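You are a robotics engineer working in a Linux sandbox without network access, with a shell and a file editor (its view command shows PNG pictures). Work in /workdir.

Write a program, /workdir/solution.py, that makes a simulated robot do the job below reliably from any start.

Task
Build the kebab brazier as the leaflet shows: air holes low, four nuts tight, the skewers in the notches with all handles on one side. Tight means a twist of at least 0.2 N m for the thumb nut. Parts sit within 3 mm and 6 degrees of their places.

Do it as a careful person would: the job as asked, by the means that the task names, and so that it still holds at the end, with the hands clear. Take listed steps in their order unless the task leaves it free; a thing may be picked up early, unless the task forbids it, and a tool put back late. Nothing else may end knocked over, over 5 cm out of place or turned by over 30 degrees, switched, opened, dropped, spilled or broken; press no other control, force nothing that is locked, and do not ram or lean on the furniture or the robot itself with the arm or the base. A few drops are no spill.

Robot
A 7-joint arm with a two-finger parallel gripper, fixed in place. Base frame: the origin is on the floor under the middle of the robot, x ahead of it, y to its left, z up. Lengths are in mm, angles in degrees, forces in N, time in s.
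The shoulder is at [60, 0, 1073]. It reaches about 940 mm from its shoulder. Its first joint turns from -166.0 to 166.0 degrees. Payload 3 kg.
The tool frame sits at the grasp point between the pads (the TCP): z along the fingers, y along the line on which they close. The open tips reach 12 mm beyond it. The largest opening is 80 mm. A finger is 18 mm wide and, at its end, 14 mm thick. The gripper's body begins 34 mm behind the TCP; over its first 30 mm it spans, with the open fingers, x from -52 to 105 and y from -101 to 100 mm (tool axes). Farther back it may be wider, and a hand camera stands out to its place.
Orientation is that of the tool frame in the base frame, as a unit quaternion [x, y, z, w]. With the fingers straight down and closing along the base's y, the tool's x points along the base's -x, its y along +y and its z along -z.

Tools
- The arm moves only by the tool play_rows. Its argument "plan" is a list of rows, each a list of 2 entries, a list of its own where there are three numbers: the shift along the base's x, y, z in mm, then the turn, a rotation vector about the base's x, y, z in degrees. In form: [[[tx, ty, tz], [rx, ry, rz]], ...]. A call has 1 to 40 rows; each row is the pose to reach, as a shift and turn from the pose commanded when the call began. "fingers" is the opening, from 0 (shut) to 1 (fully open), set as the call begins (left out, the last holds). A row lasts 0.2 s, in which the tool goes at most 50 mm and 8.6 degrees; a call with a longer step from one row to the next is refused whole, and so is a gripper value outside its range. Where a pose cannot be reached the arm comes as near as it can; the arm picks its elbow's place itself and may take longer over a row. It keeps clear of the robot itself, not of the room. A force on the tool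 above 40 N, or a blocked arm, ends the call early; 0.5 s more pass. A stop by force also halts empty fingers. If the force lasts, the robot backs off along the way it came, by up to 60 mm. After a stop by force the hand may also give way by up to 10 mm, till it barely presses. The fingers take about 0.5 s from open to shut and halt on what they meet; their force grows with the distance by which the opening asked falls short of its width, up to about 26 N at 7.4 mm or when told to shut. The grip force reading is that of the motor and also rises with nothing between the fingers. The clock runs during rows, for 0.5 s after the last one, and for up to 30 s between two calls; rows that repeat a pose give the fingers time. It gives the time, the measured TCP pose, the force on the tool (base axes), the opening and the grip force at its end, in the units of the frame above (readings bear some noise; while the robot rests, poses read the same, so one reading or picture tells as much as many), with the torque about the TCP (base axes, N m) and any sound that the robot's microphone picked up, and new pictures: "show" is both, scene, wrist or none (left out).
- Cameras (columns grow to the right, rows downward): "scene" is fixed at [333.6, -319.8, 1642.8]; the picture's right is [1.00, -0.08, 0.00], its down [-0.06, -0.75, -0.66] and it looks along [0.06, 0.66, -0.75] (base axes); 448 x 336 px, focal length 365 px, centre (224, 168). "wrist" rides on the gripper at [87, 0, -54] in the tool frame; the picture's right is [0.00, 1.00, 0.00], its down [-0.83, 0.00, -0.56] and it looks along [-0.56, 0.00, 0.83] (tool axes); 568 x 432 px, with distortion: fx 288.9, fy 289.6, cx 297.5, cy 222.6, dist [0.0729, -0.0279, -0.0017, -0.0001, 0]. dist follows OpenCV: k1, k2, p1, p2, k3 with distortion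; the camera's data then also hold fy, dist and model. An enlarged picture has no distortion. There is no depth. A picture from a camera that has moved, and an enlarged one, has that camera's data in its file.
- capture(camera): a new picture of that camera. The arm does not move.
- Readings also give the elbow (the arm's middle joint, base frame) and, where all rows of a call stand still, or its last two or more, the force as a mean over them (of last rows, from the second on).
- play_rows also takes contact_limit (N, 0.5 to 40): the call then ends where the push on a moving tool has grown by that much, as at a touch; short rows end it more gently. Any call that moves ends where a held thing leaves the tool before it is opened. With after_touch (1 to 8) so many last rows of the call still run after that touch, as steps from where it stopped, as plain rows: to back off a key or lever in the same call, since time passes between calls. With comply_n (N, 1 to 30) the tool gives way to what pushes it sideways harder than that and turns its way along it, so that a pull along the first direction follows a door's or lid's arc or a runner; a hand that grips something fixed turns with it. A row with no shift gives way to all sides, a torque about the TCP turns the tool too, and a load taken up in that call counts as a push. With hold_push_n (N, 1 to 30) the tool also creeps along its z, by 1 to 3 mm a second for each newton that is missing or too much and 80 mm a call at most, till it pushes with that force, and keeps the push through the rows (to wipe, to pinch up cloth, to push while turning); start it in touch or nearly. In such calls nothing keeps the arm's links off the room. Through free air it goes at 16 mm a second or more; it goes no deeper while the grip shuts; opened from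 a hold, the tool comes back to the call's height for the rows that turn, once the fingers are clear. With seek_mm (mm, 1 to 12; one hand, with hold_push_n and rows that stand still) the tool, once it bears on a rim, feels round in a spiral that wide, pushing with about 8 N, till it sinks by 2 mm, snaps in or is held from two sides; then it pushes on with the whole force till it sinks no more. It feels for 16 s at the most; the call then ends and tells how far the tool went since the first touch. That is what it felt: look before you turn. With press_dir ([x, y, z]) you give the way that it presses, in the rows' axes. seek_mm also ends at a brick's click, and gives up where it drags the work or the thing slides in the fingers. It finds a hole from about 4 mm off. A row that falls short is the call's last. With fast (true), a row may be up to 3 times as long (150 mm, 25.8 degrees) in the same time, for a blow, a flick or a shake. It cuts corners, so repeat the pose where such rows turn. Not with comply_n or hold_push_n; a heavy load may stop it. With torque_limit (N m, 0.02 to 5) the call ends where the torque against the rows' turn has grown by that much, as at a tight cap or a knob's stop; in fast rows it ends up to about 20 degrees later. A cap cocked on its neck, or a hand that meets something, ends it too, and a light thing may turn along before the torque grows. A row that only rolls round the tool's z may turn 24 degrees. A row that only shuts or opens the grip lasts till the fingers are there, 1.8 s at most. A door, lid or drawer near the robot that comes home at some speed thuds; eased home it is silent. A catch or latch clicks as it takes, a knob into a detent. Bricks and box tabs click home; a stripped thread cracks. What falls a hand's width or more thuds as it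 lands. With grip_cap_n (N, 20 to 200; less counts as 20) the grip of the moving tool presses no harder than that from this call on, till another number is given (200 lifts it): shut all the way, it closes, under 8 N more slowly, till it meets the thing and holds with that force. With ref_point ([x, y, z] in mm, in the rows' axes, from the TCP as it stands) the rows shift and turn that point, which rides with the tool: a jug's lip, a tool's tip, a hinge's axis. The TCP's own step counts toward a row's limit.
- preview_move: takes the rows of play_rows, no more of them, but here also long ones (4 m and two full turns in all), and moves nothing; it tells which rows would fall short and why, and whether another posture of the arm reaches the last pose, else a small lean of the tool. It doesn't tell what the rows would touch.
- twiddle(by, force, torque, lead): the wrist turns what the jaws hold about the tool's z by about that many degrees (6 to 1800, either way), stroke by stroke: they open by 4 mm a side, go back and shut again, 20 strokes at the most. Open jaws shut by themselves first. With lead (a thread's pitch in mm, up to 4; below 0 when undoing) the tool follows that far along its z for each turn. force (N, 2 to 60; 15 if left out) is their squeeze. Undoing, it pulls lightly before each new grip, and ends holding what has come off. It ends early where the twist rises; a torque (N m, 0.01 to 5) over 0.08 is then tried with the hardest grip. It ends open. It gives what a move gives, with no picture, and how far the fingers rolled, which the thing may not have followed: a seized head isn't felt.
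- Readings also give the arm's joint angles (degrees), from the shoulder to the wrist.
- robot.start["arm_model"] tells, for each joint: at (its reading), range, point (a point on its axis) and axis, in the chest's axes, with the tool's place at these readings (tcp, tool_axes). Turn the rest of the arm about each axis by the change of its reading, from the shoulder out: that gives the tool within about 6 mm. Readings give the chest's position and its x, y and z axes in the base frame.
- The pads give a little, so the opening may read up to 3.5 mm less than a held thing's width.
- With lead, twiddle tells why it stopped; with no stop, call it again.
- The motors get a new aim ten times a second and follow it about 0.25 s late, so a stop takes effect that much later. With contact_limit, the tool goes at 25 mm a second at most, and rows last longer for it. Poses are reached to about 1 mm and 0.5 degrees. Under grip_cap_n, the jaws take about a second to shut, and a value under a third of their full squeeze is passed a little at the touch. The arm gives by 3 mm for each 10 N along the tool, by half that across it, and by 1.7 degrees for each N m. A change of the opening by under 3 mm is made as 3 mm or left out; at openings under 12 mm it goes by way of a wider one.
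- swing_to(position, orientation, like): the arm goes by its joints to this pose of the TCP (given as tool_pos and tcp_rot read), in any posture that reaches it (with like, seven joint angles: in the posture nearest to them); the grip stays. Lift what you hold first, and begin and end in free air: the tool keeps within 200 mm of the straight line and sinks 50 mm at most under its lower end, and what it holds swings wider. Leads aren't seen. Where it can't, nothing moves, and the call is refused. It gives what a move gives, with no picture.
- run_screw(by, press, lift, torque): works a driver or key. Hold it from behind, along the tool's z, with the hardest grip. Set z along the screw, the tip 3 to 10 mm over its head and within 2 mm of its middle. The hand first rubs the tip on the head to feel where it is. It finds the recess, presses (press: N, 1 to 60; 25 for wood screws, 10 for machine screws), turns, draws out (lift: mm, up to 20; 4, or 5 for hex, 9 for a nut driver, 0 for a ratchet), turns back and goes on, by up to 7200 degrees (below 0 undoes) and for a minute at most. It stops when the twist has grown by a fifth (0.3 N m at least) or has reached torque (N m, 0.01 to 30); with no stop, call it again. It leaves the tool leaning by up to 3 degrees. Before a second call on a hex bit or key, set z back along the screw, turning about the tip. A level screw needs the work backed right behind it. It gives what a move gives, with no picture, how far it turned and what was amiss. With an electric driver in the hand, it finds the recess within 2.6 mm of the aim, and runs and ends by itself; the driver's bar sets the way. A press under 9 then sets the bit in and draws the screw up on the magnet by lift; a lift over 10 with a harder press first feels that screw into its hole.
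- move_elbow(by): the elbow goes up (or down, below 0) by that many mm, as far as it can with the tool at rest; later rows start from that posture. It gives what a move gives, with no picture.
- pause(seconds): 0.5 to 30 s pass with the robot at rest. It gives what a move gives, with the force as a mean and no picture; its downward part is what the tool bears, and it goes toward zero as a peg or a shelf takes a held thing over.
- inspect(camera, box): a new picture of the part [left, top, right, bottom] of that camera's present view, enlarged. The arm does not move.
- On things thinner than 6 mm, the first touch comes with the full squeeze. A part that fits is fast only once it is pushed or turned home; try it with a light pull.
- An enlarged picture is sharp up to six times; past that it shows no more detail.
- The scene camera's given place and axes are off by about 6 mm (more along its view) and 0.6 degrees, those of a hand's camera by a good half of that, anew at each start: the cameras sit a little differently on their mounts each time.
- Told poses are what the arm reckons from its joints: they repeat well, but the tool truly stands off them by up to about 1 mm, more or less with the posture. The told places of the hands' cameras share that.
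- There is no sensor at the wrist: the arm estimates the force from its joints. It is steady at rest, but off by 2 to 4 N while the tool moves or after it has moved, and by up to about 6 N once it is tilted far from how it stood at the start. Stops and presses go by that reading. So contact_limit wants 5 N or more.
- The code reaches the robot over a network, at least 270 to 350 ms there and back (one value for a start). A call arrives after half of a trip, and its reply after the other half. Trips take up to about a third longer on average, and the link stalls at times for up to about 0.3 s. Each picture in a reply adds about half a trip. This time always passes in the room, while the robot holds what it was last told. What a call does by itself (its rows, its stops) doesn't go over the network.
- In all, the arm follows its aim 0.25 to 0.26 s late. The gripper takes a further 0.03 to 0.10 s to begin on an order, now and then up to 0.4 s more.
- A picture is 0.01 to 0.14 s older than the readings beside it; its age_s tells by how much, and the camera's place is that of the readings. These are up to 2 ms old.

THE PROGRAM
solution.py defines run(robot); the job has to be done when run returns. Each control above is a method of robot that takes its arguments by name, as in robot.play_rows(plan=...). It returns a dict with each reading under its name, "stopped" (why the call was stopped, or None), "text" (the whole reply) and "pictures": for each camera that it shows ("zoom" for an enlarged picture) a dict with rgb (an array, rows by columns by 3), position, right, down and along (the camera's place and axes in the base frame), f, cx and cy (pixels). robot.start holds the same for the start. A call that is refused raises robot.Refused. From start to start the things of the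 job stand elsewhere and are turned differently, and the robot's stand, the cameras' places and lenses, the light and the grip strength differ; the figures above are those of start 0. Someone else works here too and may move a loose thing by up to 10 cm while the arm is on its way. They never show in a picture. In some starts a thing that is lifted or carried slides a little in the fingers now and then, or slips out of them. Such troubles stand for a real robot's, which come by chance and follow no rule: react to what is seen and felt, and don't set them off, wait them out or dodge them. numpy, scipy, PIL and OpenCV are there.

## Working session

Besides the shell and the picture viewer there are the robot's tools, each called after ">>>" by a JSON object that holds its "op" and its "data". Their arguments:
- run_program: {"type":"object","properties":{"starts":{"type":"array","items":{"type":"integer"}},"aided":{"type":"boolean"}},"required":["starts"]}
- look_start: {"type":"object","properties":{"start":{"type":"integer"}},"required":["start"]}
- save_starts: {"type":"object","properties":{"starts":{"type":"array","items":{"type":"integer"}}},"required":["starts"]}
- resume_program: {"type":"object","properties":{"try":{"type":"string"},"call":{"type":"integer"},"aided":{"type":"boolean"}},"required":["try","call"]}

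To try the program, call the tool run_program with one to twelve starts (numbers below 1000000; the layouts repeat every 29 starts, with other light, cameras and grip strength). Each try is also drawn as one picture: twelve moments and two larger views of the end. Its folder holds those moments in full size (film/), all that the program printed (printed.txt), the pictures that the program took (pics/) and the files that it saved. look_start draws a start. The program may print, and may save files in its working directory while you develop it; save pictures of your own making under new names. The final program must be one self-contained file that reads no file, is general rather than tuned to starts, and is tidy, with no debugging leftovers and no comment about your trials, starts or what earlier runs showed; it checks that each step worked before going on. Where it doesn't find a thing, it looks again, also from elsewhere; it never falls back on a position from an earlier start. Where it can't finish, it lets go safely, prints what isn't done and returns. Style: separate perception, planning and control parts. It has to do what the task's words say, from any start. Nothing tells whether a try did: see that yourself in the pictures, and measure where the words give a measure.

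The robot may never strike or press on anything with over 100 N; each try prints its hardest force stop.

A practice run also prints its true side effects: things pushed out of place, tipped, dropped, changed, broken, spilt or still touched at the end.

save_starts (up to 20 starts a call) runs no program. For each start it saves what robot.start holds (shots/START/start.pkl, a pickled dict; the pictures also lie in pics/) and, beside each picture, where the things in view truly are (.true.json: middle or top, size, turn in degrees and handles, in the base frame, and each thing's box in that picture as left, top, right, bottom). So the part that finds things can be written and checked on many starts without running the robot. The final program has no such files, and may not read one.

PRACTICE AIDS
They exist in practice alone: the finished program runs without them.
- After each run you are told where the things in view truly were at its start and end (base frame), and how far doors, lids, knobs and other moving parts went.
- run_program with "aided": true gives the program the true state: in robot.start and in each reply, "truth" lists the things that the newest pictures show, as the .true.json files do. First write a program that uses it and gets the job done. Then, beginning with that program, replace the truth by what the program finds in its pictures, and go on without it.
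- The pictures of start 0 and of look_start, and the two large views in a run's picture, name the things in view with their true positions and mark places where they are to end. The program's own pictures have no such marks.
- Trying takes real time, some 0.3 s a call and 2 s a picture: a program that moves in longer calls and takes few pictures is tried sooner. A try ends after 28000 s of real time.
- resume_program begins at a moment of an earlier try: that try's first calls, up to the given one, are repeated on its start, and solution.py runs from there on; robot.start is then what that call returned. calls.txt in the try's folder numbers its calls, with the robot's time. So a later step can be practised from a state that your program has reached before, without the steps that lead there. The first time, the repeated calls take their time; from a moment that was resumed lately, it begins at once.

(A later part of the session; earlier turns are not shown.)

```bash
cd /workdir; for s in 71 76 89 73 91 92 93 94; do echo == $s; grep "SETBACK\|FOUND\|LOST\|STOP\|PUTDOWN\|LETGO\|swung\|END\|PLAN.* \(turn\|tow\|park\)" runs/041_start$s/out.txt | cut -c1-170; done; python3 dev/final.py 041
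```

```text
== 71
 462 SETBACK #244 the fingers did not close on the rail [array([-369., -160.,    9.])]
 485   FOUND rail [-364. -161.    9.] tilt 0 None ERR [ 0.4 -0.8 -3.6] yaw -0.6 tilt 0/0
 509 SETBACK #268 the fingers did not close on the rail [array([-368., -161.,    9.])]
 532   FOUND rail [-364. -161.    9.] tilt 0 None ERR [ 0.7 -1.1 -3.6] yaw -0.6 tilt 0/0
 556 SETBACK #292 the fingers did not close on the rail [array([-370., -160.,    9.])]
 579   FOUND rail [-364. -161.    9.] tilt 0 None ERR [ 0.6 -1.  -3.6] yaw -0.6 tilt 0/0
 602 SETBACK #316 the fingers did not close on the rail [array([-363., -234.,    9.])]
 626   FOUND rail [-358. -234.    9.] tilt 0 None ERR [ 0.1 -1.3 -3.6] yaw -0.4 tilt 0/0
 649 SETBACK #340 the fingers did not close on the rail [array([-363., -161.,    9.])]
 652 END cpu 78
== 76
  60 PLAN #39 park skewer [228.  16.  24.] -> [-258. -197.    6.] w16 x-70 p21 r0>p23 r0 t1 cost 20 open 26.0 25.0
 123 PLAN #57 park skewer [185.  25.  24.] -> [  -3. -197.    6.] w16 x-70 p21 r0>p23 r0 t1 cost 25 open 36.0 29.0
 163 PLAN #75 tow long plate [-322.   44.    5.] -> [-322.   34.    5.] w3 x0 p-13 r0>p-13 r0 t0 cost 30 open 18.0 16.0
 226   STOP play_rows stopped in row 4: the held thing left the tool; the commanded pose is now the measured one [420.4 583.3 815. ]
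 226 SETBACK #108 the post slipped out [array([-165.,  -28.,   53.])]
 249   FOUND post [-160.  -24.   31.] tilt 0 None ERR [-0.1 -0.5 -1. ] yaw -0.8 tilt 0/0
 649   STOP play_rows stopped in row 3: it sank and bears again, or is held from two sides; the commanded pose is now the measured one [596.  526.7 838.8]
 746   STOP play_rows stopped in row 3: it sank and bears again, or is held from two sides; the commanded pose is now the measured one [514.3 607.  857. ]
1323 PLAN #473 park nut [ 108. -122.    0.] -> [ 175. -172.    0.] w26 x0 p-13 r0>p-13 r0 t0 cost 3 open 46.0 39.0
1331 SETBACK #478 the nut is not where it was [array([ 108., -122.,   13.])]
1355   FOUND nut [  41. -103.   13.] tilt 0 None 
1355 PLAN #492 park nut [  41. -103.    0.] -> [ 175. -172.    0.] w26 x0 p32 r0>p32 r0 t0 cost 7 open 46.0 39.0
1778 END cpu 115
== 89
 105   STOP play_rows stopped in row 21: the held thing left the tool; the commanded pose is now the measured one [611.8 333.9 924.5]
 105 SETBACK #50 the post slipped out [array([ 95.,  30., 160.])]
 127   FOUND post [46. 95. 25.] tilt 65 None ERR [ 1.2 -0.7  0.8] yaw -28.1 tilt 65/115
 127 PLAN #63 park post [ 31. 119.  12.] -> [ 199. -116.    0.] w22 x-6 p-1 r14>p64 r0 t0 cost 21 open 42.0 35.0
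 552 PLAN #274 park nut [-23. 123.   0.] -> [ 377. -141.    0.] w26 x0 p13 r0>p13 r0 t0 cost 3 open 46.0 39.0
 561 SETBACK #279 the nut is not where it was [array([-24., 123.,  13.])]
 586   FOUND nut [69. 95. 13.] tilt 0 None 
 586 PLAN #293 park nut [69. 95.  0.] -> [ 377. -140.    0.] w26 x0 p17 r0>p17 r0 t0 cost 3 open 46.0 39.0
1724 END cpu 85
== 73
 140   STOP play_rows stopped in row 13: the held thing left the tool; the commanded pose is now the measured one [514.  605.7 931.4]
 140 SETBACK #71 the post slipped out [array([-113.,   53.,  166.])]
 159   FOUND post [-96.  33.  49.] tilt 0 None ERR [-0.7  0.5  0.3] yaw -0.3 tilt 0/0
 274 PLAN #145 tow long plate [-280.   70.    5.] -> [-264.   34.    5.] w3 x0 p0 r5>p0 r5 t5 cost 34 open 23.0 16.0
 321   FOUND grate [-338. -102.   26.] tilt 0 None ERR [ 0.2  0.5 -0.3] yaw -0.2 tilt 0/0
 638   STOP play_rows stopped in row 3: it sank and bears again, or is held from two sides; the commanded pose is now the measured one [517.3 447.5 840.3]
 686   STOP play_rows stopped in row 3: it sank and bears again, or is held from two sides; the commanded pose is now the measured one [677.5 443.8 858.9]
1603   STOP play_rows stopped in row 4: the held thing left the tool; the commanded pose is now the measured one [791.5  71.1 777.7]
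1603 SETBACK #557 the skewer slipped out [array([487., -66.,  28.])]
1626   FOUND skewer [485. -65.   6.] tilt 2 None ERR [0.2 0.7 0.2] yaw 0.5 tilt 2/5
1661 SETBACK #590 the skewer lies off its place []
1735 END cpu 110
== 91
 476   STOP play_rows stopped in row 3: it sank and bears again, or is held from two sides; the commanded pose is now the measured one [561.9 418.2 839.8]
 527   STOP play_rows stopped in row 3: it sank and bears again, or is held from two sides; the commanded pose is now the measured one [483.6 341.1 846.7]
 533   STOP play_rows stopped in row 3: it sank and bears again, or is held from two sides; the commanded pose is now the measured one [481.7 341.9 840.4]
 585   STOP play_rows stopped in row 3: it sank and bears again, or is held from two sides; the commanded pose is now the measured one [565.2 260.  858.7]
 805   STOP play_rows stopped in row 3: it sank and bears again, or is held from two sides; the commanded pose is now the measured one [642.7 337.2 858.9]
 976 PLAN #356 park nut [-19. 146.   0.] -> [ 229. -171.    0.] w26 x0 p13 r0>p13 r0 t0 cost 3 open 46.0 39.0
1055   STOP play_rows stopped in row 3: it sank and bears again, or is held from two sides; the commanded pose is now the measured one [479.2 501.1 857.8]
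1229 PLAN #411 park nut [-175.  -73.    0.] -> [ 229. -171.    0.] w26 x0 p-13 r0>p-13 r0 t0 cost 3 open 46.0 39.0
1308   STOP play_rows stopped in row 3: it sank and bears again, or is held from two sides; the commanded pose is now the measured one [401.3 423.1 861.6]
1745 END cpu 102
== 92
 498 PLAN #259 park nut [ -56. -107.    0.] -> [ 331. -157.    0.] w26 x0 p13 r0>p13 r0 t0 cost 3 open 46.0 39.0
 570   STOP play_rows stopped in row 3: it sank and bears again, or is held from two sides; the commanded pose is now the measured one [524.2 457.  839.4]
 601   STOP play_rows stopped in row 1: the force on the tool passed its limit at 40 N (the readings are from after the stop); the commanded pose is now the measured one 
1699 END cpu 83
== 93
1216 PLAN #405 park nut [  72. -119.    0.] -> [-182. -172.    0.] w26 x0 p-13 r0>p-13 r0 t0 cost 3 open 46.0 39.0
1600 SETBACK #542 the skewer seems to have been moved [array([459., -64.,  24.])]
1624   FOUND skewer [459. -63.   6.] tilt 2 None ERR [ 0.3 -0.2  0.9] yaw -0.0 tilt 2/2
1683 END cpu 83
== 94
 463   STOP play_rows stopped in row 3: it sank and bears again, or is held from two sides; the commanded pose is now the measured one [561.2 489.6 840.9]
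 515   STOP play_rows stopped in row 3: it sank and bears again, or is held from two sides; the commanded pose is now the measured one [482.2 412.8 840.5]
 994   STOP play_rows stopped in row 3: it sank and bears again, or is held from two sides; the commanded pose is now the measured one [479.7 571.1 859.6]
1633 END cpu 69
```

```bash
cd /workdir; head -30 runs/041_start71/out.txt | cut -c1-200; echo ...; grep -n "#2[3-7]" runs/041_start71/out.txt | cut -c1-200 | head -40; sed -n 230,250p runs/041_start71/calls.txt | cut -c1-300; cat dev/final.py
```

```text
  60 PLAN #39 seat post [  58. -110.    0.] -> [115.  55.  18.] w22 x0 p13 r0>p13 r0 t0 cost 5 open 42.0 35.0
  86   see #42 post 38/47 [ 0.7 -0.4  0.  -0.5] ERR [-0.7 -1.  -3.6] yaw 0.1 tilt 0/0
  88   see #44 post 62/77 [ 0.1 -1.2  0.  -0.1] ERR [ 0.4 -1.6 -3.6] yaw 0.0 tilt 0/0
  94   grasped 22.0
 102   base #52 130/214 [-0.2  1.2 -0.4]
 104   held #54 231/259 [ 2.6 -0.1 -2.4 -0.3  0.1 -0.1] ERR [-0.7  0.2 -0.6] yaw -0.1 tilt 0/0
 113   lower 6 gap 2.5 F [-2.2  0.7  0.1] o 22.0 stopped in row 16: the force o
 117   inspect ERR [  0.8  -1.  -94.6] yaw -0.0 tilt 0/0
 117   see #59 post 69/91 [-0.6  0.3  0.   0.2] ERR [ 0.1 -0.6 -3.6] yaw 0.1 tilt 0/0
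 117 PLAN #59 seat post [-106. -105.    0.] -> [115. -55.  18.] w22 x0 p13 r0>p13 r0 t0 cost 5 open 37.0 35.0
 126   see #62 post 39/48 [-0.1 -1.7  0.   1.2] ERR [-0.3 -0.5 -3.6] yaw 0.6 tilt 0/0
 128   see #64 post 63/77 [-1.1  0.2  0.  -0.4] ERR [-1.2 -1.1 -3.6] yaw 0.2 tilt 0/0
 134   grasped 22.0
 159   base #77 159/232 [-0.3 -0.3  0.1]
 161   held #79 217/262 [ 2.8 -0.5 -2.2  0.2  0.3  0. ] ERR [-0.9 -0.6 -0.6] yaw 0.0 tilt 0/0
 169   lower 6 gap 2.5 F [-1.7  0.1  1.7] o 22.0 stopped in row 16: the force o
 173   inspect ERR [  1.   -1.8 -94.6] yaw -0.0 tilt 0/0
 173   see #84 post 67/91 [-0.7  0.3  0.   0.4] ERR [ 0.3 -1.5 -3.6] yaw 0.4 tilt 0/0
 173 PLAN #84 seat post [-169. -119.    0.] -> [-115.   55.   18.] w22 x0 p13 r0>p13 r0 t0 cost 5 open 42.0 35.0
 177   see #87 post 41/46 [-0.5 -1.7  0.   0.6] ERR [-0.7 -0.3 -3.6] yaw -0.6 tilt 0/0
 180   see #89 post 61/77 [-0.4 -0.6  0.   0.2] ERR [-0.  -0.7 -3.6] yaw -0.5 tilt 0/0
 185   grasped 22.0
 197   base #97 150/217 [-1.3  1.   0.3]
 199   held #99 232/264 [ 1.8 -0.2 -2.5  0.2  0.1 -0.1] ERR [ 0.4 -1.1 -0.6] yaw -0.3 tilt 0/0
 207   lower 6 gap 2.6 F [-0.5  0.5  1.7] o 22.0 stopped in row 16: the force o
 211   inspect ERR [ -0.7  -0.3 -94.6] yaw -0.0 tilt 0/0
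 211   see #104 post 69/92 [-1.8  0.4  0.  -0.1] ERR [-0.8  0.2 -3.6] yaw -0.1 tilt 0/0
 211 PLAN #104 seat post [-105. -193.    0.] -> [-115.  -55.   18.] w22 x0 p13 r0>p13 r0 t0 cost 5 open 42.0 35.0
 216   see #107 post 39/46 [0.3 0.4 0.  0.9] ERR [-0.1 -0.  -3.6] yaw -0.4 tilt 0/0
 219   see #109 post 71/77 [-0.9 -0.3  0.   0. ] ERR [-0.9 -0.6 -3.6] yaw -0.4 tilt 0/0
...
103: 444   see #234 grate 661/1346 [-1.8 -0.3  0.  -0.2] ERR [-1.8  0.5 -4.1] yaw -0.2 tilt 0/0
104: 444 PLAN #234 seat rail [-365. -161.    0.] -> [-0. 55. 80.] w6 x0 p0 r0>p0 r0 t0 cost 2 open 26.0 19.0
105: 449   see #237 rail 146/146 [ 2.  -0.1  0.   0.1] ERR [-1.4  0.9 -3.6] yaw -0.5 tilt 0/0
106: 453   see #239 rail 197/197 [ 2.3 -0.5  0.  -0. ] ERR [-2.6  3.  -3.6] yaw -0.5 tilt 0/0
107: 462 SETBACK #244 the fingers did not close on the rail [array([-369., -160.,    9.])]
108: 485 REVIEW #258 rail
116: 485 PLAN #258 seat rail [-364. -161.    0.] -> [-0. 55. 80.] w6 x0 p6 r0>p6 r0 t0 cost 3 open 26.0 19.0
117: 498   see #261 rail 156/156 [1.8 0.1 0.  0.1] ERR [-0.8  0.5 -3.6] yaw -0.5 tilt 0/0
118: 500   see #263 rail 209/209 [ 2.1 -0.   0.  -0. ] ERR [-2.2  2.1 -3.6] yaw -0.5 tilt 0/0
119: 509 SETBACK #268 the fingers did not close on the rail [array([-368., -161.,    9.])]
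230 435.1 s play_rows
231 440.2 s play_rows
232 442.1 s play_rows
233 443.9 s play_rows
234 444.3 s capture
235 448.1 s swing_to
236 449.4 s pause
237 449.8 s capture
238 452.6 s play_rows
239 452.9 s capture
240 454.3 s play_rows
241 456.6 s play_rows
242 458.4 s play_rows
243 459.7 s play_rows
244 461.5 s play_rows
245 463.8 s play_rows
246 467.3 s swing_to
247 468.7 s pause
248 470.9 s play_rows
249 471.2 s capture
250 474.3 s swing_to
import sys,os; sys.path.insert(0,'/workdir/dev')
from rec import *
for run in sys.argv[1:]:
    if not os.path.exists(f'/workdir/runs/{run}/rec.pkl'): continue
    R=Rec(run); T={}
    for n in list(R.shots)[-4:]:
        for t in R.shots[n]['truth'] or []: T[t['name'],tuple(np.round(np.array(t['centre'])/6))]=t
    T=list(T.values()); ev=[e for e in R.events if e.get('scene')]
    if not ev or not T: continue
    B=ev[-1]['scene'][0][1]; P=np.array([t['centre'] for t in T if t['name']=='corner post' and abs(t['centre'][2]-789)<2])
    if len(P)<3: print(run,'posts',len(P)); continue
    for _ in range(3):
        l=transform(inverse(B),P)[:,:2]; s=np.sign(l)*(115,55); d=l-s
        B=B@level_pose(*d.mean(0),0,np.degrees((s[:,0]*d[:,1]-s[:,1]*d[:,0]).sum()/(s**2).sum()))
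    out=[]
    for kind in (LONG_PLATE,SHORT_PLATE,GRATE,RAIL,SKEWER):
        E=[]
        for t in T:
            if t['name']==NAMES[kind.name]:
                c=transform(inverse(B),t['centre']); E.append(min((c-transform(s,kind.middle) for s in SEATS[kind]),key=np.linalg.norm))
        out.append(kind.name[:2]+' '+' '.join('%.1f,%.1f'%tuple(e[:2]) if kind in(SKEWER,GRATE) else '%.1f'%np.linalg.norm(e) for e in E))
    print(run[:3],run[9:],' | '.join(out))
```

```bash
cd /workdir; cat src/40_calibration.py src/75_survey.py; cat tmp/d8.py; for d in runs/04[01]_start* runs/039_start*; do echo $d $(grep -m1 "  see" $d/out.txt | sed 's/.*ERR//') $(grep -m1 "lower 6" $d/out.txt | cut -c1-30); done
```

```text
# ----------------------------------------------------------------------------
# Perception: where the hand's camera truly sits
# ----------------------------------------------------------------------------

Shot = namedtuple("Shot", "picture tool opening")


def table_balance(pictures, centre):
    """Gains that make the table round a point neutral and about 1 bright."""
    around = box(spaced(-250, 250, 8), spaced(-200, 200, 8), [0]) @ turn(z=bearing(centre) + 90)[:3, :3].T + centre
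    colours = np.vstack([sample(view.rgb, view.project(around)) for view in map(View, pictures)])
    colours = colours[colours.min(1) > 0]
    brightness = colours.mean(1)
    return 1.1 / np.median(colours[brightness >= np.median(brightness)], axis=0)


def pad_view(shots, balance):
    """The pads on a light ground, merged from many pictures, with the camera shifted so that they fit."""
    picture, tool, opening = shots[0]
    merged = np.percentile([shot.picture["rgb"] for shot in shots], 85, axis=0).astype(np.float32)
    view = View(dict(picture, rgb=merged), balance=balance)
    brightness = view.rgb.mean(2)
    expected = [view.mask(Solid(frame, half).at(tool))
                for frame, half in zip(pad_solid(opening).frames, pad_solid(opening).halves)]
    seen = []
    for mask in expected:
        window = cv2.dilate(mask, np.ones((91, 91), np.uint8)) > 0
        dark = window & (brightness < np.percentile(brightness[window], (8, 40)).mean())
        _, labels, sizes, _ = cv2.connectedComponentsWithStats(dark.astype(np.uint8))
        if len(sizes) < 2:
            raise Setback("the pads do not show")
        seen.append(labels == 1 + sizes[1:, cv2.CC_STAT_AREA].argmax())

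    def midpoint(masks):
        rays = view.rays([np.argwhere(mask).mean(0)[::-1] for mask in masks])
        return rays.mean(0) * (opening + 9) / abs(rays[1, 0] - rays[0, 0])

    view.pose = view.told @ pose(midpoint(expected) - midpoint(seen))
    view.hand = Solid.of((both(10), both(opening / 2 + 2), (-5, 13))).at(tool)
    return view


def calibrate(views, pads, shot, base):
    """The correction of the camera's told pose and the base's pose, from the outlines of base and pads."""
    first = inverse(pads.told) @ pads.pose
    half = shot.opening / 2
    outer = [np.vstack([box([9], (half, half + 9.09), (-4.68, 10.04)), box([-9], (half, half + 8.1), [-4.68])])]
    pad_features = [Feature([piece * (1, side, 1) for piece in outer for side in (-1, 1)], BLACK)]
    spread = np.r_[[3, 3, 3, 0.5, 0.5, 0.5], [10, 10, 10, 5], [0.5, 0.5, 0.5, 0.06, 0.06, 0.06] * len(views)]

    def unpack(values):
        correction = first @ nudge(values[:6])
        cameras = [view.told @ nudge(own) @ correction for view, own in zip(views, values[10:].reshape(-1, 6))]
        frame = base @ level_pose(*values[6:10])
        return correction, cameras + [pads.told @ correction], [frame] * len(views) + [shot.tool]

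    def errors(values):
        return np.concatenate([edge_errors(view, inverse(camera) @ frame, edges)
                               for view, edges, camera, frame in zip(everything, matches, *unpack(values)[1:])])

    everything = views + [pads]
    values = np.zeros(len(spread))
    for reach in (10, 6, 3, 2.5):
        matches = []
        for view, camera, frame in zip(everything, *unpack(values)[1:]):
            view.pose = camera
            matches.append(match_outline(view, pad_features if view is pads else BASE.features, frame, reach)[0])
        values = robust_solve(errors, values, spread, max(0.55 * reach, 0.8))
    correction, cameras, frames = unpack(values)
    for view, camera in zip(everything, cameras):
        view.pose = camera
    if np.median(np.abs(errors(values))) > 0.6:
        raise Setback("the pictures of the base do not agree")
    return correction, frames[0]
# ----------------------------------------------------------------------------
# Control: the first look over the table
# ----------------------------------------------------------------------------

Station = namedtuple("Station", "aside radius yaw pitch")
FIRST_STATIONS = [[Station(aside, 600, 180, 17) for aside in group]
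                  for group in ((20, 0, -20), (-45, 45), (70, -70), (-95, 95))]
MAIN_STATIONS = [Station(-46, 610, 180, 17), Station(-20, 480, 180, 25), Station(20, 480, 180, 25),
                 Station(44, 600, 180, 17), Station(24, 720, 335, 22), Station(-24, 720, 335, 22)]
SPARE_STATIONS = [Station(-55, 720, 300, 22), Station(-55, 460, 180, 25), Station(0, 440, 180, 28),
                  Station(55, 460, 180, 25), Station(50, 720, 300, 22), Station(0, 720, 335, 22)]


class Surveyor:
    """Looks the table over, calibrates the hand's camera and builds the scene."""

    HEIGHT = 330.0

    def __init__(self, robot, arm, eye):
        self.robot = robot
        self.arm = arm
        self.eye = eye
        self.kinematics = arm.kinematics

    def visit(self, tools):
        shots = []
        for tool in tools:
            if self.kinematics.solve(tool) is not None:
                self.arm.swing(tool)
                shots.append(self.eye.shoot())
        return shots

    def station_poses(self, stations, centre):
        middle = self.kinematics.azimuth(centre)
        foot = np.r_[self.kinematics.shoulder[:2], centre[2] + self.HEIGHT]
        return [downward(foot + radius * heading(middle + aside), middle + aside + yaw, pitch)
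                for aside, radius, yaw, pitch in stations]

    def seek_base(self):
        centre = work_centre(self.robot.start["pictures"]["scene"])
        if centre is None:
            centre = np.r_[self.arm.pose[:2, 3], np.mean(TABLE_HEIGHTS)]
        shots = []
        for stations in FIRST_STATIONS:
            shots += self.visit(self.station_poses(stations, np.r_[centre[:2], self.kinematics.shoulder[2] - self.HEIGHT]))
            self.eye.balance = table_balance([shot.picture for shot in shots], centre)
            pads = pad_view(shots, self.eye.balance)
            self.eye.correction = inverse(pads.told) @ pads.pose
            base = find_base([self.eye.view(shot) for shot in shots], centre)
            if base is not None:
                return shots, base
        raise Setback("the base is nowhere to be seen")

    def survey(self):
        if self.arm.opening < Arm.FULL_OPENING - 2:
            self.arm.set_opening(Arm.FULL_OPENING)
        shots, base = self.seek_base()
        centre = base[:3, 3]
        azimuth = self.kinematics.azimuth(centre)
        shots += self.visit(self.station_poses(MAIN_STATIONS, centre))
        shots += self.visit([downward(centre + (0, 0, 255) + 20 * heading(azimuth + yaw), azimuth + yaw, 14)
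                             for yaw in (345, 270, 180, 95)])
        self.eye.balance = table_balance([shot.picture for shot in shots], centre)
        views = [self.eye.view(shot) for shot in shots]
        self.eye.correction, base = calibrate(views, pad_view(shots, self.eye.balance), shots[0], base)
        scene = Scene(max(BASE.twins(base), key=lambda twin: twin[:3, 1] @ heading(azimuth)))
        scene.take_stock(views)
        if scene.missing():
            shots = self.visit(self.station_poses(SPARE_STATIONS, centre))
            views += [self.eye.view(shot) for shot in shots]
            scene.take_stock(views)
        if scene.missing():
            scene.take_stock(views, 0.6)
        if RACK in scene.missing():
            raise Setback("the rack of plates is nowhere to be seen")
        scene.lost = [Thing(kind, scene.base.pose) for kind in scene.missing() if kind in STEPS
                      for _ in range(STOCK[kind] - len(scene.of_kind(kind)))]
        return scene
import sys; sys.path.insert(0,'/workdir/dev')
from rec import *
L=[]
oe=Scene.examine
def ex(s,k,g,v):
    f=oe(s,k,g,v); L.append((k,SC.get(id(g),0),f)); return f
Scene.examine=ex
os_=ColourSpace.search; SC={}; KEEP=[]
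def se(s,p,*a,**k):
    r=os_(s,p,*a,**k); KEEP.append(r); SC.update({id(g):x for x,g in r}); return r
ColourSpace.search=se
for run in sys.argv[1:]:
    vs,B,T=any_survey(run); L.clear(); sc=Scene(B); sc.take_stock(vs[:13]); m=sc.missing()
    if m and len(vs)>13: sc.take_stock(vs)
    out=[]
    for k in STOCK:
        good=[(s,f.support) for kk,s,f in L if kk is k and any(t.pose is f.pose for t in sc.things)]; bad=[(s,f.support) for kk,s,f in L if kk is k and not any(t.pose is f.pose for t in sc.things)]
        if good: out.append('%s %d/%d'%(k.name[:3]+k.name[-1],100*min(g[0] for g in good),100*min(g[1] for g in good))+(' (%d:%d)'%(len(bad),100*max(b[1] for b in bad)) if bad else ''))
    E=['%s %s'%(t.kind.name,e.round(1)) for t in sc.things for e in [terr(t.kind,t.pose,T)] if e is not None and (np.linalg.norm(e[:3])>2.5 or abs(e[3])>2)]
    print(run[9:],' '.join(out),[k.name for k in m] or '',[k.name for k in sc.missing()] or '',*E,flush=True)
runs/040_start62 [ 0.3 -1.1 1. ] yaw -0.4 tilt 0/0 111 lower 6 gap -0.8 F [2.2
runs/040_start67 [-0.5 0.9 -0.2] yaw 0.1 tilt 0/0 111 lower 6 gap -0.3 F [-0.
runs/040_start71 [-0.8 -0.4 -0.3] yaw 0.2 tilt 0/0 154 lower 6 gap -0.4 F [-1.
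runs/040_start73 [-0.6 0.8 0.1] yaw -0.2 tilt 0/0 106 lower 6 gap 0.0 F [ 0.9
runs/040_start76 [-0.2 0.4 -0.4] yaw 0.0 tilt 0/0 115 lower 6 gap 0.4 F [1.3
runs/040_start77 83 see #42 nut 27/39 [0.7 0.7 0. 0. ] 108 lower 6 gap 0.3 F [ 0.3
runs/040_start87 [-0.6 -0.6 0.4] yaw -0.1 tilt 0/0 105 lower 6 gap -0.8 F [-1.
runs/040_start88 [-0.8 0.5 -0.2] yaw -0.4 tilt 0/0 111 lower 6 gap -0.7 F [-2.
runs/040_start89 [ 0.4 -1. 0.3] yaw -0.1 tilt 0/0 111 lower 6 gap -0.9 F [ 0.
runs/040_start90 [0.6 0.5 0.3] yaw 0.2 tilt 0/0 113 lower 6 gap -0.5 F [-0.
runs/041_start71 [-0.7 -1. -3.6] yaw 0.1 tilt 0/0 113 lower 6 gap 2.5 F [-2.2
runs/041_start73 [-0.6 0.8 0.2] yaw 0.0 tilt 0/0 118 lower 6 gap -0.3 F [0.2
runs/041_start76 [ 0.5 -0.2 -0.5] yaw 0.0 tilt 0/0 119 lower 6 gap 0.2 F [1.4
runs/041_start89 [ 1. -0.7 0.1] yaw -0.4 tilt 0/0 165 lower 6 gap 0.8 F [-0.2
runs/041_start91 [-0.1 0.2 0. ] yaw -0.1 tilt 0/0 120 lower 6 gap -0.9 F [ 0.
runs/041_start92 [-0.4 0.3 -1. ] yaw 0.8 tilt 0/0 121 lower 6 gap 0.2 F [ 0.
runs/041_start93 [0.1 0.8 0.9] yaw 0.7 tilt 0/0 136 lower 6 gap -0.3 F [-0.
runs/041_start94 [ 0.5 -0.4 0.4] yaw -0.5 tilt 0/0 112 lower 6 gap -0.5 F [-1.
runs/039_start62 [ 0.1 -0.8 0.9] yaw -0.3 tilt 0/0 119 lower 6 gap -1.6 F [1.8
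runs/039_start64 [ 0. 0.2 -0.1] yaw 1.0 tilt 0/0 129 lower 6 gap -0.7 F [ 0.
runs/039_start67
runs/039_start68 [-0.6 0.1 0.4] yaw 0.4 tilt 0/0 117 lower 6 gap -1.1 F [0.6
runs/039_start70 [ 0.5 -0.1 0.7] yaw -0.2 tilt 0/0 102 lower 6 gap -0.2 F [0.7
runs/039_start71 [-0.6 -0.4 -0.9] yaw 0.1 tilt 0/0 105 lower 6 gap -0.2 F [-0.
runs/039_start72 [ 0.1 -0.3 -0.4] yaw -0.2 tilt 0/0 97 lower 6 gap -0.3 F [-1.
runs/039_start73 [-0.2 1. 0.1] yaw -0.1 tilt 0/0 96 lower 6 gap -0.4 F [ 0.
runs/039_start74 [0.1 0.2 0.7] yaw 0.7 tilt 0/0 146 lower 6 gap -1.0 F [-2.
runs/039_start75 [-0.2 0.2 0.4] yaw 0.0 tilt 0/0 120 lower 6 gap 35.4 F [-1.
runs/039_start76 [-0.3 0.4 -0.4] yaw 0.0 tilt 0/0 117 lower 6 gap 0.2 F [2.
runs/039_start77 68 see #42 nut 30/39 [0.2 0.9 0. 0. ] 102 lower 6 gap -0.1 F [-0.
```

```bash
cd /workdir; cat src/45_scene.py src/35_search.py
```

```text
# ----------------------------------------------------------------------------
# Perception: what stands where on the table
# ----------------------------------------------------------------------------

STOCK = {BASE: 1, GRATE: 1, RAIL: 2, RACK: 1, REST: 1, POST: 4, NUT: 4, LEAFLET: 1, SKEWER: 5}
TABLE_HEIGHTS = (640.0, 860.0)


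def nearest_views(views, point, count=5):
    showing = [view for view in views if sample(view.clear(), view.project(point)).item() > 0.5]
    return sorted(showing, key=lambda view: np.linalg.norm(view.position - point))[:count]


def likeness(views, colour, points):
    """How much some points look like a colour, as a mean over the pictures that show them."""
    shown, alike = np.sum([(sample(view.clear(), view.project(points)).sum(),
                            sample(view.cue(colour.likeness) * view.clear(), view.project(points)).sum())
                           for view in views], axis=0)
    return alike / max(shown, 1e-6)


def break_in_edge(views, frame):
    """How much the gleaming edge along a frame's x fades at the origin, as between two plates."""
    gap, flanks = (transform(frame, box(xs, (-1, 0, 1), [0])) for xs in (spaced(-8, 8, 4), (-40, -32, -24, 24, 32, 40)))
    return likeness(views, GLEAM, flanks) - likeness(views, GLEAM, gap)


def work_centre(picture):
    """Roughly where the job lies, from the red and brass things in the scene camera's picture."""
    rgb = picture["rgb"].reshape(-1, 3).astype(float)
    view = View(picture, balance=1 / np.median(rgb, axis=0))
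    pixels = np.argwhere((view.cue(RED.likeness) > 0.5) | (view.cue(BRASS.likeness) > 0.5))[:, ::-1]
    points = view.at_height(pixels, np.mean(TABLE_HEIGHTS) + 20)
    points = points[np.abs(np.linalg.norm(points[:, :2], axis=1) - 650) < 350]
    if len(points) < 10:
        return None
    crowd = cKDTree(points).query_ball_point(points, 300)
    return np.median(points[max(crowd, key=len)], axis=0)


def find_base(views, centre):
    """The base's pose, which also tells the table's height."""
    found = []
    for height in spaced(*TABLE_HEIGHTS, 20):
        space = ColourSpace(views, (*centre[:2], height), 550, 24, cell=5.0)
        found += space.search(BASE.patches, np.eye(4), BASE.folds, least=0.5)[:1]
    for _, guess in sorted(found, key=lambda entry: -entry[0])[:3]:
        fit = fit_pose(nearest_views(views, guess[:3, 3]), BASE.features, guess, (15, 15, 20, 0, 0, 5), 20)
        if fit.support > 0.3:
            return fit.pose
    return None


class Scene:
    """The things that have been found, those that are lost or need another look, and the ground: the table that they span."""

    def __init__(self, base):
        self.table = base[2, 3]
        self.base = Thing(BASE, base)
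        self.things = [self.base]
        self.lost = []
        self.doubtful = []
        self.ground = np.zeros((0, 2), np.float32)

    def supposing(self, gone=(), added=()):
        """The scene as it would be after a change."""
        scene = copy(self)
        scene.things = [thing for thing in self.things if thing not in gone] + list(added)
        return scene

    @property
    def rack(self):
        return self.of_kind(RACK)[0]

    @property
    def top(self):
        """How high over the table the parts reach."""
        return max(np.max(thing.solid.corners(), axis=(0, 1))[2] for thing in self.of_kind(BASE, *STEPS)) - self.table

    def of_kind(self, *kinds):
        return [thing for thing in self.things if thing.kind in kinds]

    def solid(self, *without):
        return Solid.union([thing.solid for thing in self.things if thing not in without])

    def loose(self, *kinds):
        return [thing for thing in self.of_kind(*kinds) if thing.carrier is not self.base]

    def is_over_base(self, thing):
        return bool(np.all(np.abs(transform(inverse(self.base.pose), thing.centre)[:2]) < BASE.size[:2] / 2))

    def riders(self, carrier):
        return [thing for thing in self.things if thing.carrier is carrier]

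    def move(self, thing, frame):
        for rider in self.riders(thing):
            rider.pose = frame @ inverse(thing.pose) @ rider.pose
        thing.pose = frame

    def missing(self):
        return [kind for kind, count in STOCK.items() if len(self.of_kind(kind)) < count]

    def doubt(self, *things):
        self.doubtful += [thing for thing in things if thing not in self.doubtful]

    def forget(self, thing):
        if thing in self.things:
            self.things.remove(thing)
            thing.stand = thing.pose
        if thing not in self.lost:
            self.lost.append(thing)

    def vacant(self, kind):
        """The seats of a kind that are still empty."""
        seated = [thing.pose for thing in self.of_kind(kind) if thing.carrier is self.base]
        seats = [self.base.pose @ seat for seat in SEATS[kind]]
        return [seat for seat in seats if all(distance(seat, taken) > 15 for taken in seated)]

    def take_stock(self, views, strictness=1.0):
        """Find the things that are still missing."""
        space = ColourSpace(views, self.base.pose[:3, 3], 750)
        for kind in self.missing():
            for thing in self.discover(kind, space, STOCK[kind] - len(self.of_kind(kind)), strictness):
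                if kind is RACK:
                    self.things += [Thing(plate, thing.pose @ place, thing) for plate, place in RACK_LOAD]
        feet = np.vstack([thing.skin for thing in self.things])
        self.ground = cv2.convexHull(np.float32(np.vstack([self.ground, feet[feet[:, 2] < self.table + 12, :2]])))[:, 0]

    def discover(self, kind, space, count, strictness):
        guesses = [guess for stance in kind.stances
                   for guess in space.search(kind.patches, stance, kind.folds, 0.25 * strictness)]
        found = []
        for _, guess in sorted(guesses, key=lambda entry: -entry[0]):
            if len(found) < count and not self.is_taken(kind, guess):
                fit = self.examine(kind, guess, space.views)
                if fit.support > 0.4 * strictness and not self.is_taken(kind, fit.pose):
                    found.append(Thing(kind, fit.pose))
                    self.things.append(found[-1])
        return found

    def is_taken(self, kind, frame):
        """Whether a known thing stands where this one is thought to show its colour."""
        points = transform(frame, kind.patches[0].solid.skin(10.0))
        alike = [thing for thing in self.things if set(thing.kind.colours) & set(kind.colours)]
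        taken = self.solid().grown(1) + Solid.union(thing.solid.grown((2, 2, 30)) for thing in alike)
        return taken.contains(points).mean() > 0.3

    def laid(self, frame, stance):
        """A stance on the table, at a pose's place and heading."""
        return level_pose(*frame[:2, 3], self.table, yaw_of(frame)) @ shift(*-stance[:2, 3]) @ stance

    def examine(self, kind, guess, views):
        """The best fit of a thing near a rough guess."""
        middle = pose(kind.patches[0].solid.frames[:, :3, 3].mean(0))
        views = nearest_views(views, transform(guess, middle[:3, 3]))
        others = self.solid()

        def fit(features, start, spread, search):
            return fit_pose(views, features, start, spread, search, middle, others)

        if kind is SKEWER:
            guess = fit(kind.features[:1], guess, (8, 5, 8, 0, 8, 8), 7).pose
            ways = [guess @ middle @ turn(z=way) @ inverse(middle) for way in (0, 180)]
            resting = [fit(kind.features, self.laid(way @ middle, stance @ middle) @ inverse(middle), (4, 3, 0, 0, 0, 3), 6)
                       for way in ways for stance in kind.stances[:2]]
            free = [fit(kind.features, way @ middle @ turn(y=dip) @ inverse(middle), (3, 2, 3, 0, 6, 3), 6)
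                    for way in ways for dip in (-5, 0, 5)]
            fits = resting + [each._replace(count=0.9 * each.count) for each in free
                              if lowest(kind.solid.at(each.pose)) > self.table - 5
                              and others.gap(transform(each.pose, kind.skin).T) < 5
                              and all(distance(each.pose, other.pose) > 7 or angle(each.pose, other.pose) > 3.5
                                      for other in resting)]
        elif kind is RACK:
            edges, faces = ([piece for plate, place in RACK_LOAD for piece in placed(place, plate.details[index].shape)]
                            for index in (0, 1))
            features = [Feature(edges, STEEL), Feature(faces + kind.features[0].shape, WOOD)]
            rough = max((fit(features, guess @ shift(along), (10, 3, 0, 0, 0, 2), 6) for along in (-16, -8, 0, 8, 16)),
                        key=lambda each: each.count).pose
            guess = max(kind.twins(rough), key=lambda twin: break_in_edge(views, twin @ shift(0, -SLOT_PITCH, 65)))
            fits = [fit(features, guess, (3, 3, 0, 0, 0, 1), 3)]
        elif kind is NUT:
            fits = [fit(kind.features, guess @ shift(3 * x, 3 * y), (5, 5, 0, 0, 0, 0), 4) for x, y in CORNERS]
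        elif kind is POST:
            fits = [fit(kind.features, guess @ turn(z=yaw), (5, 5, 0, 0, 0, 20), 5) for yaw in (0, 30, 60)]
        elif kind is GRATE:
            bed = [Feature(kind.patches[0].solid.corners(), IRON)]
            rough = max((fit(bed, guess @ shift(along, across), (7, 7, 0, 0, 0, 4), 7)
                         for along, across in product((0, -12, 12), repeat=2)), key=merit).pose
            fits = [fit(kind.features, rough @ shift(along), (3, 3, 0, 0, 0, 1.5), 3) for along in range(-16, 17, 4)]
        elif kind is LEAFLET:
            fits = [fit(kind.features, guess, (15, 15, 0, 0, 0, 4), 15)]
        else:
            fits = [fit(kind.features, guess @ shift(along, across), (7, 7, 0, 0, 0, 4), 7)
                    for along, across in product((0, -10, 10, -20, 20), (0, -8, 8) if kind is REST else [0])]
        return max(fits, key=lambda each: each.count)
# ----------------------------------------------------------------------------
# Perception: finding things by the colours that several pictures agree on
# ----------------------------------------------------------------------------

def spread_out(points, count):
    """Some of the points, as far from each other as may be."""
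    chosen = [int(np.linalg.norm(points - points.mean(0), axis=1).argmin())]
    gaps = np.full(len(points), np.inf)
    while len(chosen) < min(count, len(points)):
        gaps = np.minimum(gaps, np.linalg.norm(points - points[chosen[-1]], axis=1))
        chosen.append(int(gaps.argmax()))
    return points[chosen]


def probe_points(patch, margin=7.0, count=30):
    """Points within a coloured solid and points just beside it, as seen from above."""
    within = patch.grown(-3).skin(4.0)
    skin = patch.skin(3.0)
    around = (skin[:, None] + margin * np.array([heading(way) for way in range(0, 360, 45)])).reshape(-1, 3)
    beside = around[cKDTree(skin[:, :2]).query(around[:, :2])[0] > margin - 1]
    return spread_out(within, count), spread_out(beside, count)


class ColourSpace:
    """How much each point over the table looks like a colour, as a mean over the pictures that show it."""

    STOREY = 4.0

    def __init__(self, views, centre, reach, height=104.0, cell=2.5, known=(), quorum=0.5):
        self.views = views
        self.known = list(known)
        self.origin = np.array(centre, float) - (reach, reach, 0)
        self.step = np.array([cell, cell, self.STOREY])
        self.shape = np.array([2 * reach / cell + 1, 2 * reach / cell + 1, height / self.STOREY + 1]).astype(int)
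        self.volumes = {}
        self.coverage = np.maximum(self.gather([view.clear() for view in views], 20.0), 20.0 * quorum).astype(np.uint8)

    def gather(self, images, gain, divisor=None):
        volume = np.zeros(self.shape[::-1], np.uint8)
        for storey in range(self.shape[2]):
            plane = np.c_[np.diag(self.step)[:, :2], self.origin + UP * storey * self.STOREY]
            total = np.zeros(self.shape[1::-1], np.float32)
            for view, image in zip(self.views, images):
                mapping = view.matrix @ inverse(view.pose)[:3] @ np.vstack([plane, UP])
                total += cv2.warpPerspective(image, mapping, tuple(self.shape[:2]),
                                             flags=cv2.INTER_LINEAR | cv2.WARP_INVERSE_MAP)
            volume[storey] = np.clip(total * gain / (1 if divisor is None else divisor[storey]), 0, 255)
        return volume

    def volume(self, colour):
        """The likeness to a colour, less what the known things of that colour account for."""
        if colour not in self.volumes:
            known = Solid.union(thing.solid.grown(2) for thing in self.known
                                if thing.kind is LEAFLET or colour in thing.kind.colours)
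            images = [view.measured(colour.likeness) * view.clear() * (1 - view.mask(known)) for view in self.views]
            self.volumes[colour] = self.gather(images, 255 * 20.0, self.coverage)
        return self.volumes[colour]

    def cells(self, points):
        cells = np.clip(np.rint((points - self.origin) / self.step).astype(int), 0, self.shape - 1)
        return (cells[..., 2] * self.shape[1] + cells[..., 1]) * self.shape[0] + cells[..., 0]

    def search(self, patches, stance, folds, least=0.25, lifts=1, count=25):
        """Poses of a stance that put the patches on their colours, with their scores, the best first.

        It is tried at so many lifts, two storeys apart.
        """
        solids = [patch.solid.at(stance) for patch in patches]
        probes = [probe_points(solid, 3 * self.step[0]) for solid in solids]
        anchor = probes[0][0][0]
        storey = int(np.clip(round(anchor[2] / self.STOREY), 0, self.shape[2] - 1))
        seeds = np.argwhere(self.volume(patches[0].colour)[storey::2][:lifts] > 100)[:, ::-1] * (1, 1, 2)
        seeds = seeds[(seeds[:, 0] + 3 * seeds[:, 1]) % (1 + min(len(seeds) // 3000, 4)) == 0] * self.step + self.origin
        to_anchor = shift(-anchor[0], -anchor[1])
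        radius = np.linalg.norm((probes[0][1] - anchor)[:, :2], axis=1).max()
        yaws = np.arange(0, 360 / folds, np.degrees(1.6 * self.step[0] / radius))
        middle = self.origin + self.step * (self.shape // 2) * (1, 1, 0)
        starts = self.cells(seeds)[:, None] - self.cells(middle)
        scores = np.zeros((len(yaws), len(seeds)))
        for (index, yaw), (patch, sides) in product(enumerate(yaws), zip(patches, probes)):
            for sign, points in zip((1, -1), sides):
                cells = starts + self.cells(transform(level_pose(*middle, yaw) @ to_anchor, points))
                scores[index] += sign * self.volume(patch.colour).take(cells, mode="clip").mean(1)
        best, turns, found = scores.max(0) / 255 / len(patches), yaws[scores.argmax(0)], []
        while len(best) and best.max() > least and len(found) < count:
            index = best.argmax()
            frame = level_pose(*seeds[index], turns[index]) @ to_anchor
            found.append((float(best[index]), frame @ stance))
            best[solids[0].at(frame).grown(6).contains(seeds + UP * anchor[2])] = 0
            best[index] = 0
        return found
```

```bash
cd /workdir; cat dev/rec.py; cat src/30_camera.py | sed -n 95,219p
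```

```text
import sys; sys.path.insert(0,'/workdir/dev')
from off import *
from PIL import Image
KINDS={k.name:k for k in (BASE,POST,GRATE,RAIL,NUT,SKEWER,LONG_PLATE,SHORT_PLATE,RACK,REST,LEAFLET)}
NAMES['nut']='thumb nut'
class Rec:
    def __init__(s,run):
        s.dir=f'/workdir/runs/{run}'; s.d=pickle.load(open(s.dir+'/rec.pkl','rb')); s.shots={x['n']:x for x in s.d['shots']}; s.events=s.d['events']
        for e in s.events: e['n']=s.d['shots'][e['shot']]['n']
    def shot(s,n):
        import glob
        x=s.shots[n]; F=sorted((g for g in glob.glob(s.dir+'/pics/*.png') if '/000_' not in g),key=lambda g:int(g.split('/')[-1].split('_')[0])); f=F[len(F)-len(s.shots)+list(s.shots).index(n)]
        return Shot(dict(x['pic'],rgb=np.array(Image.open(f).convert('RGB'))),x['tool'],x['opening'])
    def view(s,n):
        x=s.shot(n); return View(x.picture,s.d['corr'],s.d['bal'],finger_solid(x.opening).at(x.tool))
    def scene(s,e):
        th=[Thing(KINDS[k],p) for k,p,c in e['scene']]; sc=Scene(th[0].pose); sc.things=th; sc.base=th[0]
        for t,(k,p,c) in zip(th,e['scene']): t.carrier=c and [u for u in th if u.kind.name==c][0]
        return sc
def review_case(R,i):
    r=R.d['reviews'][i]; sc=R.scene(r); sc.ground=r['ground']; sc.lost=[Thing(KINDS[k],p) for k,p in r['lost']]
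    k,p,j=r['suspect']; t=sc.things[j] if j is not None else next((x for x in sc.lost if np.allclose(x.pose,p)),None) or Thing(KINDS[k],p)
    if j is None: t.fallen=True
    return sc,[R.view(n) for n in r['shots']],t,[x for n in r['shots'] for x in R.shots[n]['truth'] or []]
def load_state(run,call):
    st=pickle.load(open(f'/workdir/runs/{run}/state{call}.pkl','rb')); start=pickle.load(open(f'/workdir/runs/{run}/rec.pkl','rb'))['start']
    th=[Thing(KINDS[k],p) for k,p,c in st['things']]; sc=Scene(th[0].pose); sc.things=th; sc.base=th[0]; sc.ground=st['ground']; sc.table=st['table']
    for t,(k,p,c) in zip(th,st['things']): t.carrier=c and [u for u in th if u.kind.name==c][0]
    for t,extra in zip(th,st.get('extra',[])): t.__dict__.update(extra)
    return Planner(Kinematics(start),sc)
def plan_view(sc,out='/workdir/tmp/a.png',extra=(),k=1.0):
    pts=np.vstack([t.skin for t in sc.things])[:,:2]; lo=np.minimum(pts.min(0),0)-40; hi=pts.max(0)+40; im=np.full((*((hi-lo)*k).astype(int)[::-1],3),255,np.uint8)
    px=lambda p:np.int32(np.c_[p[:,0]-lo[0],hi[1]-p[:,1]]*k)
    for r in (500,650,800): cv2.circle(im,tuple(px(np.array([[60,0]]))[0].tolist()),int(r*k),(200,200,200))
    for s,col in [(t.solid,(0,0,255) if t.fallen else (0,0,0)) for t in sc.things]+[(e,(255,0,0)) for e in extra]:
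        for c in s.corners(): cv2.polylines(im,[cv2.convexHull(px(c))],True,col)
    if out: cv2.imwrite(out,im)
    return im
def survey_case(run):
    import re
    R=Rec(run); first=int(re.search(r'(?:PLAN|SETBACK) #(\d+)',open(R.dir+'/out.txt').read()).group(1))
    ns=[n for n in R.shots if n<=first]; st=pickle.load(open(f'{R.dir}/state{first}.pkl','rb'))
    truth={}
    for n in ns:
        for t in R.shots[n]['truth'] or []: truth[t['name'],tuple(np.round(t['centre']))]=t
    return R,[R.view(n) for n in ns],st,list(truth.values())
def any_survey(run):
    if run[:3] in('018','019'):
        corr,bal,B,things,st=pickle.load(open(f'/workdir/tmp/scene{run.split("start")[-1]}.pkl','rb'))
        shots=[Shot(*s) for s in pickle.load(open(f'/workdir/runs/{run}/survey.pkl','rb'))['shots']]
        return [View(x.picture,corr,bal,finger_solid(x.opening).at(x.tool)) for x in shots],B,st['truth']
    R,vs,st,T=survey_case(run); return vs,st['things'][0][1],T
    sides = [np.roll(flat, -1, 0) - flat for flat in flats]
    outwards = [unit(np.c_[side[:, 1], -side[:, 0]]) for side in sides]
    points, normals, owners = [np.zeros((0, 3))], [np.zeros((0, 2))], [np.zeros(0)]
    for index, (corners, side) in enumerate(zip(rims, sides)):
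        run = np.r_[0, np.cumsum(np.linalg.norm(side, axis=1))]
        marks = np.arange(min(spacing, run[-1]) / 2, run[-1], spacing)
        first = np.clip(np.searchsorted(run, marks) - 1, 0, None)
        start, end = corners[first], np.roll(corners, -1, 0)[first]
        share = ((marks - run[first]) / np.diff(run)[first])[:, None]
        share = share / end[:, 2:] / (share / end[:, 2:] + (1 - share) / start[:, 2:])
        points.append(start + (end - start) * share)
        normals.append(outwards[index][first])
        owners.append(np.full(len(marks), index))
    points, normals, owners = map(np.concatenate, (points, normals, owners))
    pixels = view.pixels(points)
    keep = sample(view.clear(), pixels[:, None] + normals[:, None] * [[-3], [3]]).min(1, initial=1) > 0.99
    for index, (flat, outward) in enumerate(zip(flats, outwards)):
        keep &= (owners == index) | np.any((pixels + 2.5 * normals) @ outward.T > np.sum(flat * outward, 1), axis=1)
    keep[keep] = ~others.hides(view.position, transform(view.pose, points[keep]), 1.0)
    return transform(inverse(to_camera), points[keep]), pixels[keep], normals[keep]


def find_edges(view, colour, pixels, normals, reach):
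    """How far along each normal the colour ends, in pixels; NaN where no edge shows."""
    if not len(pixels):
        return np.zeros(0)
    steps = np.arange(-np.ceil(reach) - 4, np.ceil(reach) + 4.1, 0.5)
    lines = pixels[:, None] + normals[:, None] * steps[None, :, None]
    if colour is MIRROR:
        slopes = gaussian_filter1d(sample(view.cue(logarithm), lines), 2.0, axis=1, order=1)
        drop = 7.0 * np.linalg.norm(slopes + 1.5 * (slopes - slopes.mean(2, keepdims=True)), axis=2)
    else:
        drop = -6.5 * gaussian_filter1d(sample(view.cue(colour.contrast), lines), 2.0, axis=1, order=1)
    usable = minimum_filter1d(sample(view.clear(), lines), 9, axis=1) > 0.99
    peaks = usable & (np.abs(steps) <= reach) & (drop >= np.roll(drop, 1, 1)) & (drop >= np.roll(drop, -1, 1))
    strength = np.where(peaks, drop, 0) * (1 - 0.4 * np.abs(steps) / reach)
    best = np.clip(strength.argmax(1), 8, len(steps) - 9)
    rows = np.arange(len(best))[:, None]
    found = strength.max(1) > 0.12

    # Colour ratios are not linear in the blur, so the edge itself is placed by plain intensity.
    window = sample(view.rgb, lines)[rows, best[:, None] + np.arange(-8, 9)]
    contrast = unit(window[:, 2:5].mean(1) - window[:, 12:15].mean(1))
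    slope = -gaussian_filter1d(np.einsum("nsc,nc->ns", window, contrast), 1.4, axis=1, order=1)
    peak = slope[:, 5:12].argmax(1) + 5
    before, at, after = slope[rows, peak[:, None] + np.arange(-1, 2)].T
    fraction = np.clip(0.5 * (before - after) / np.minimum(before - 2 * at + after, -1e-6), -1, 1)
    return np.where(found, steps[best] + 0.5 * (peak - 8 + fraction), np.nan)


Edges = namedtuple("Edges", "points pixels normals")


class Fit(namedtuple("Fit", "pose count tried")):
    """A pose, with the number of outline points that agree with it and of those that should show."""

    @property
    def support(self):
        return self.count / max(self.tried, 1)


def merit(fit):
    return fit.count * fit.support ** 2


def match_outline(view, features, frame, reach, others=NOTHING):
    """The edges near the expected outlines, and the number of outline points that were tried."""
    matches, tried = [], 0
    for feature in features:
        points, pixels, normals = outline(view, feature.shape, frame, others)
        offsets = find_edges(view, feature.colour, pixels, normals, reach)
        good = np.isfinite(offsets)
        matches.append((points[good], (pixels + normals * offsets[:, None])[good], normals[good]))
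        tried += len(points)
    return Edges(*map(np.vstack, zip(*matches))), tried


def edge_errors(view, to_camera, edges):
    return np.sum((view.pixels(transform(to_camera, edges.points)) - edges.pixels) * edges.normals, axis=1)


def robust_solve(errors, start, spread, scale, rounds=4):
    """Gauss-Newton with outliers weighted down and a prior of that spread about zero."""
    values = np.array(start, float)
    prior = 1.0 / np.asarray(spread, float) ** 2
    error = errors(values)
    jacobian = np.stack([(errors(values + 0.01 * axis) - error) / 0.01 for axis in np.eye(len(values))], 1)
    for _ in range(rounds):
        weighted = jacobian.T / (1 + (error / scale) ** 2) ** 2 / max(scale, 1.0) ** 2
        values -= np.linalg.solve(weighted @ jacobian + np.diag(prior), weighted @ error + prior * values)
        error = errors(values)
    return values


def fit_pose(views, features, guess, spread, search, pivot=np.eye(4), others=NOTHING):
    """Refine a thing's pose from its outlines.

    spread is the expected error of the guess along and about the axes of pivot (a frame on the
    thing), 0 where it is exact. search is how far off, in mm, the outline may lie at first.
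    """
    spread = np.asarray(spread, float)
    free = spread > 0

    def moved(values):
        step = np.zeros(6)
        step[free] = values
        return guess @ pivot @ nudge(step) @ inverse(pivot)

    def errors(values):
        frame = moved(values)
        return np.concatenate([edge_errors(view, camera @ frame, edges)
                               for view, camera, (edges, _) in zip(views, cameras, matches)])

    cameras = [inverse(view.pose) for view in views]
    grains = [view.pixel_size(transform(guess, pivot[:3, 3])) for view in views]
    finest = min(grains, default=1.0)
    values = np.zeros(free.sum())
    for reach in np.geomspace(max(search / finest, 3.0), 2.5, 2 + int(np.log2(1 + search / finest))):
        matches = [match_outline(view, features, moved(values), max(reach * finest / grain, 2.5), others)
                   for view, grain in zip(views, grains)]
        tried = sum(count for _, count in matches)
        if sum(len(edges.points) for edges, _ in matches) < 6:
            return Fit(guess, 0, tried)
        values = robust_solve(errors, values, spread[free], max(0.55 * reach, 0.8))
    return Fit(moved(values), int(np.sum(np.abs(errors(values)) < max(1.2, 0.7 / finest))), tried)
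```

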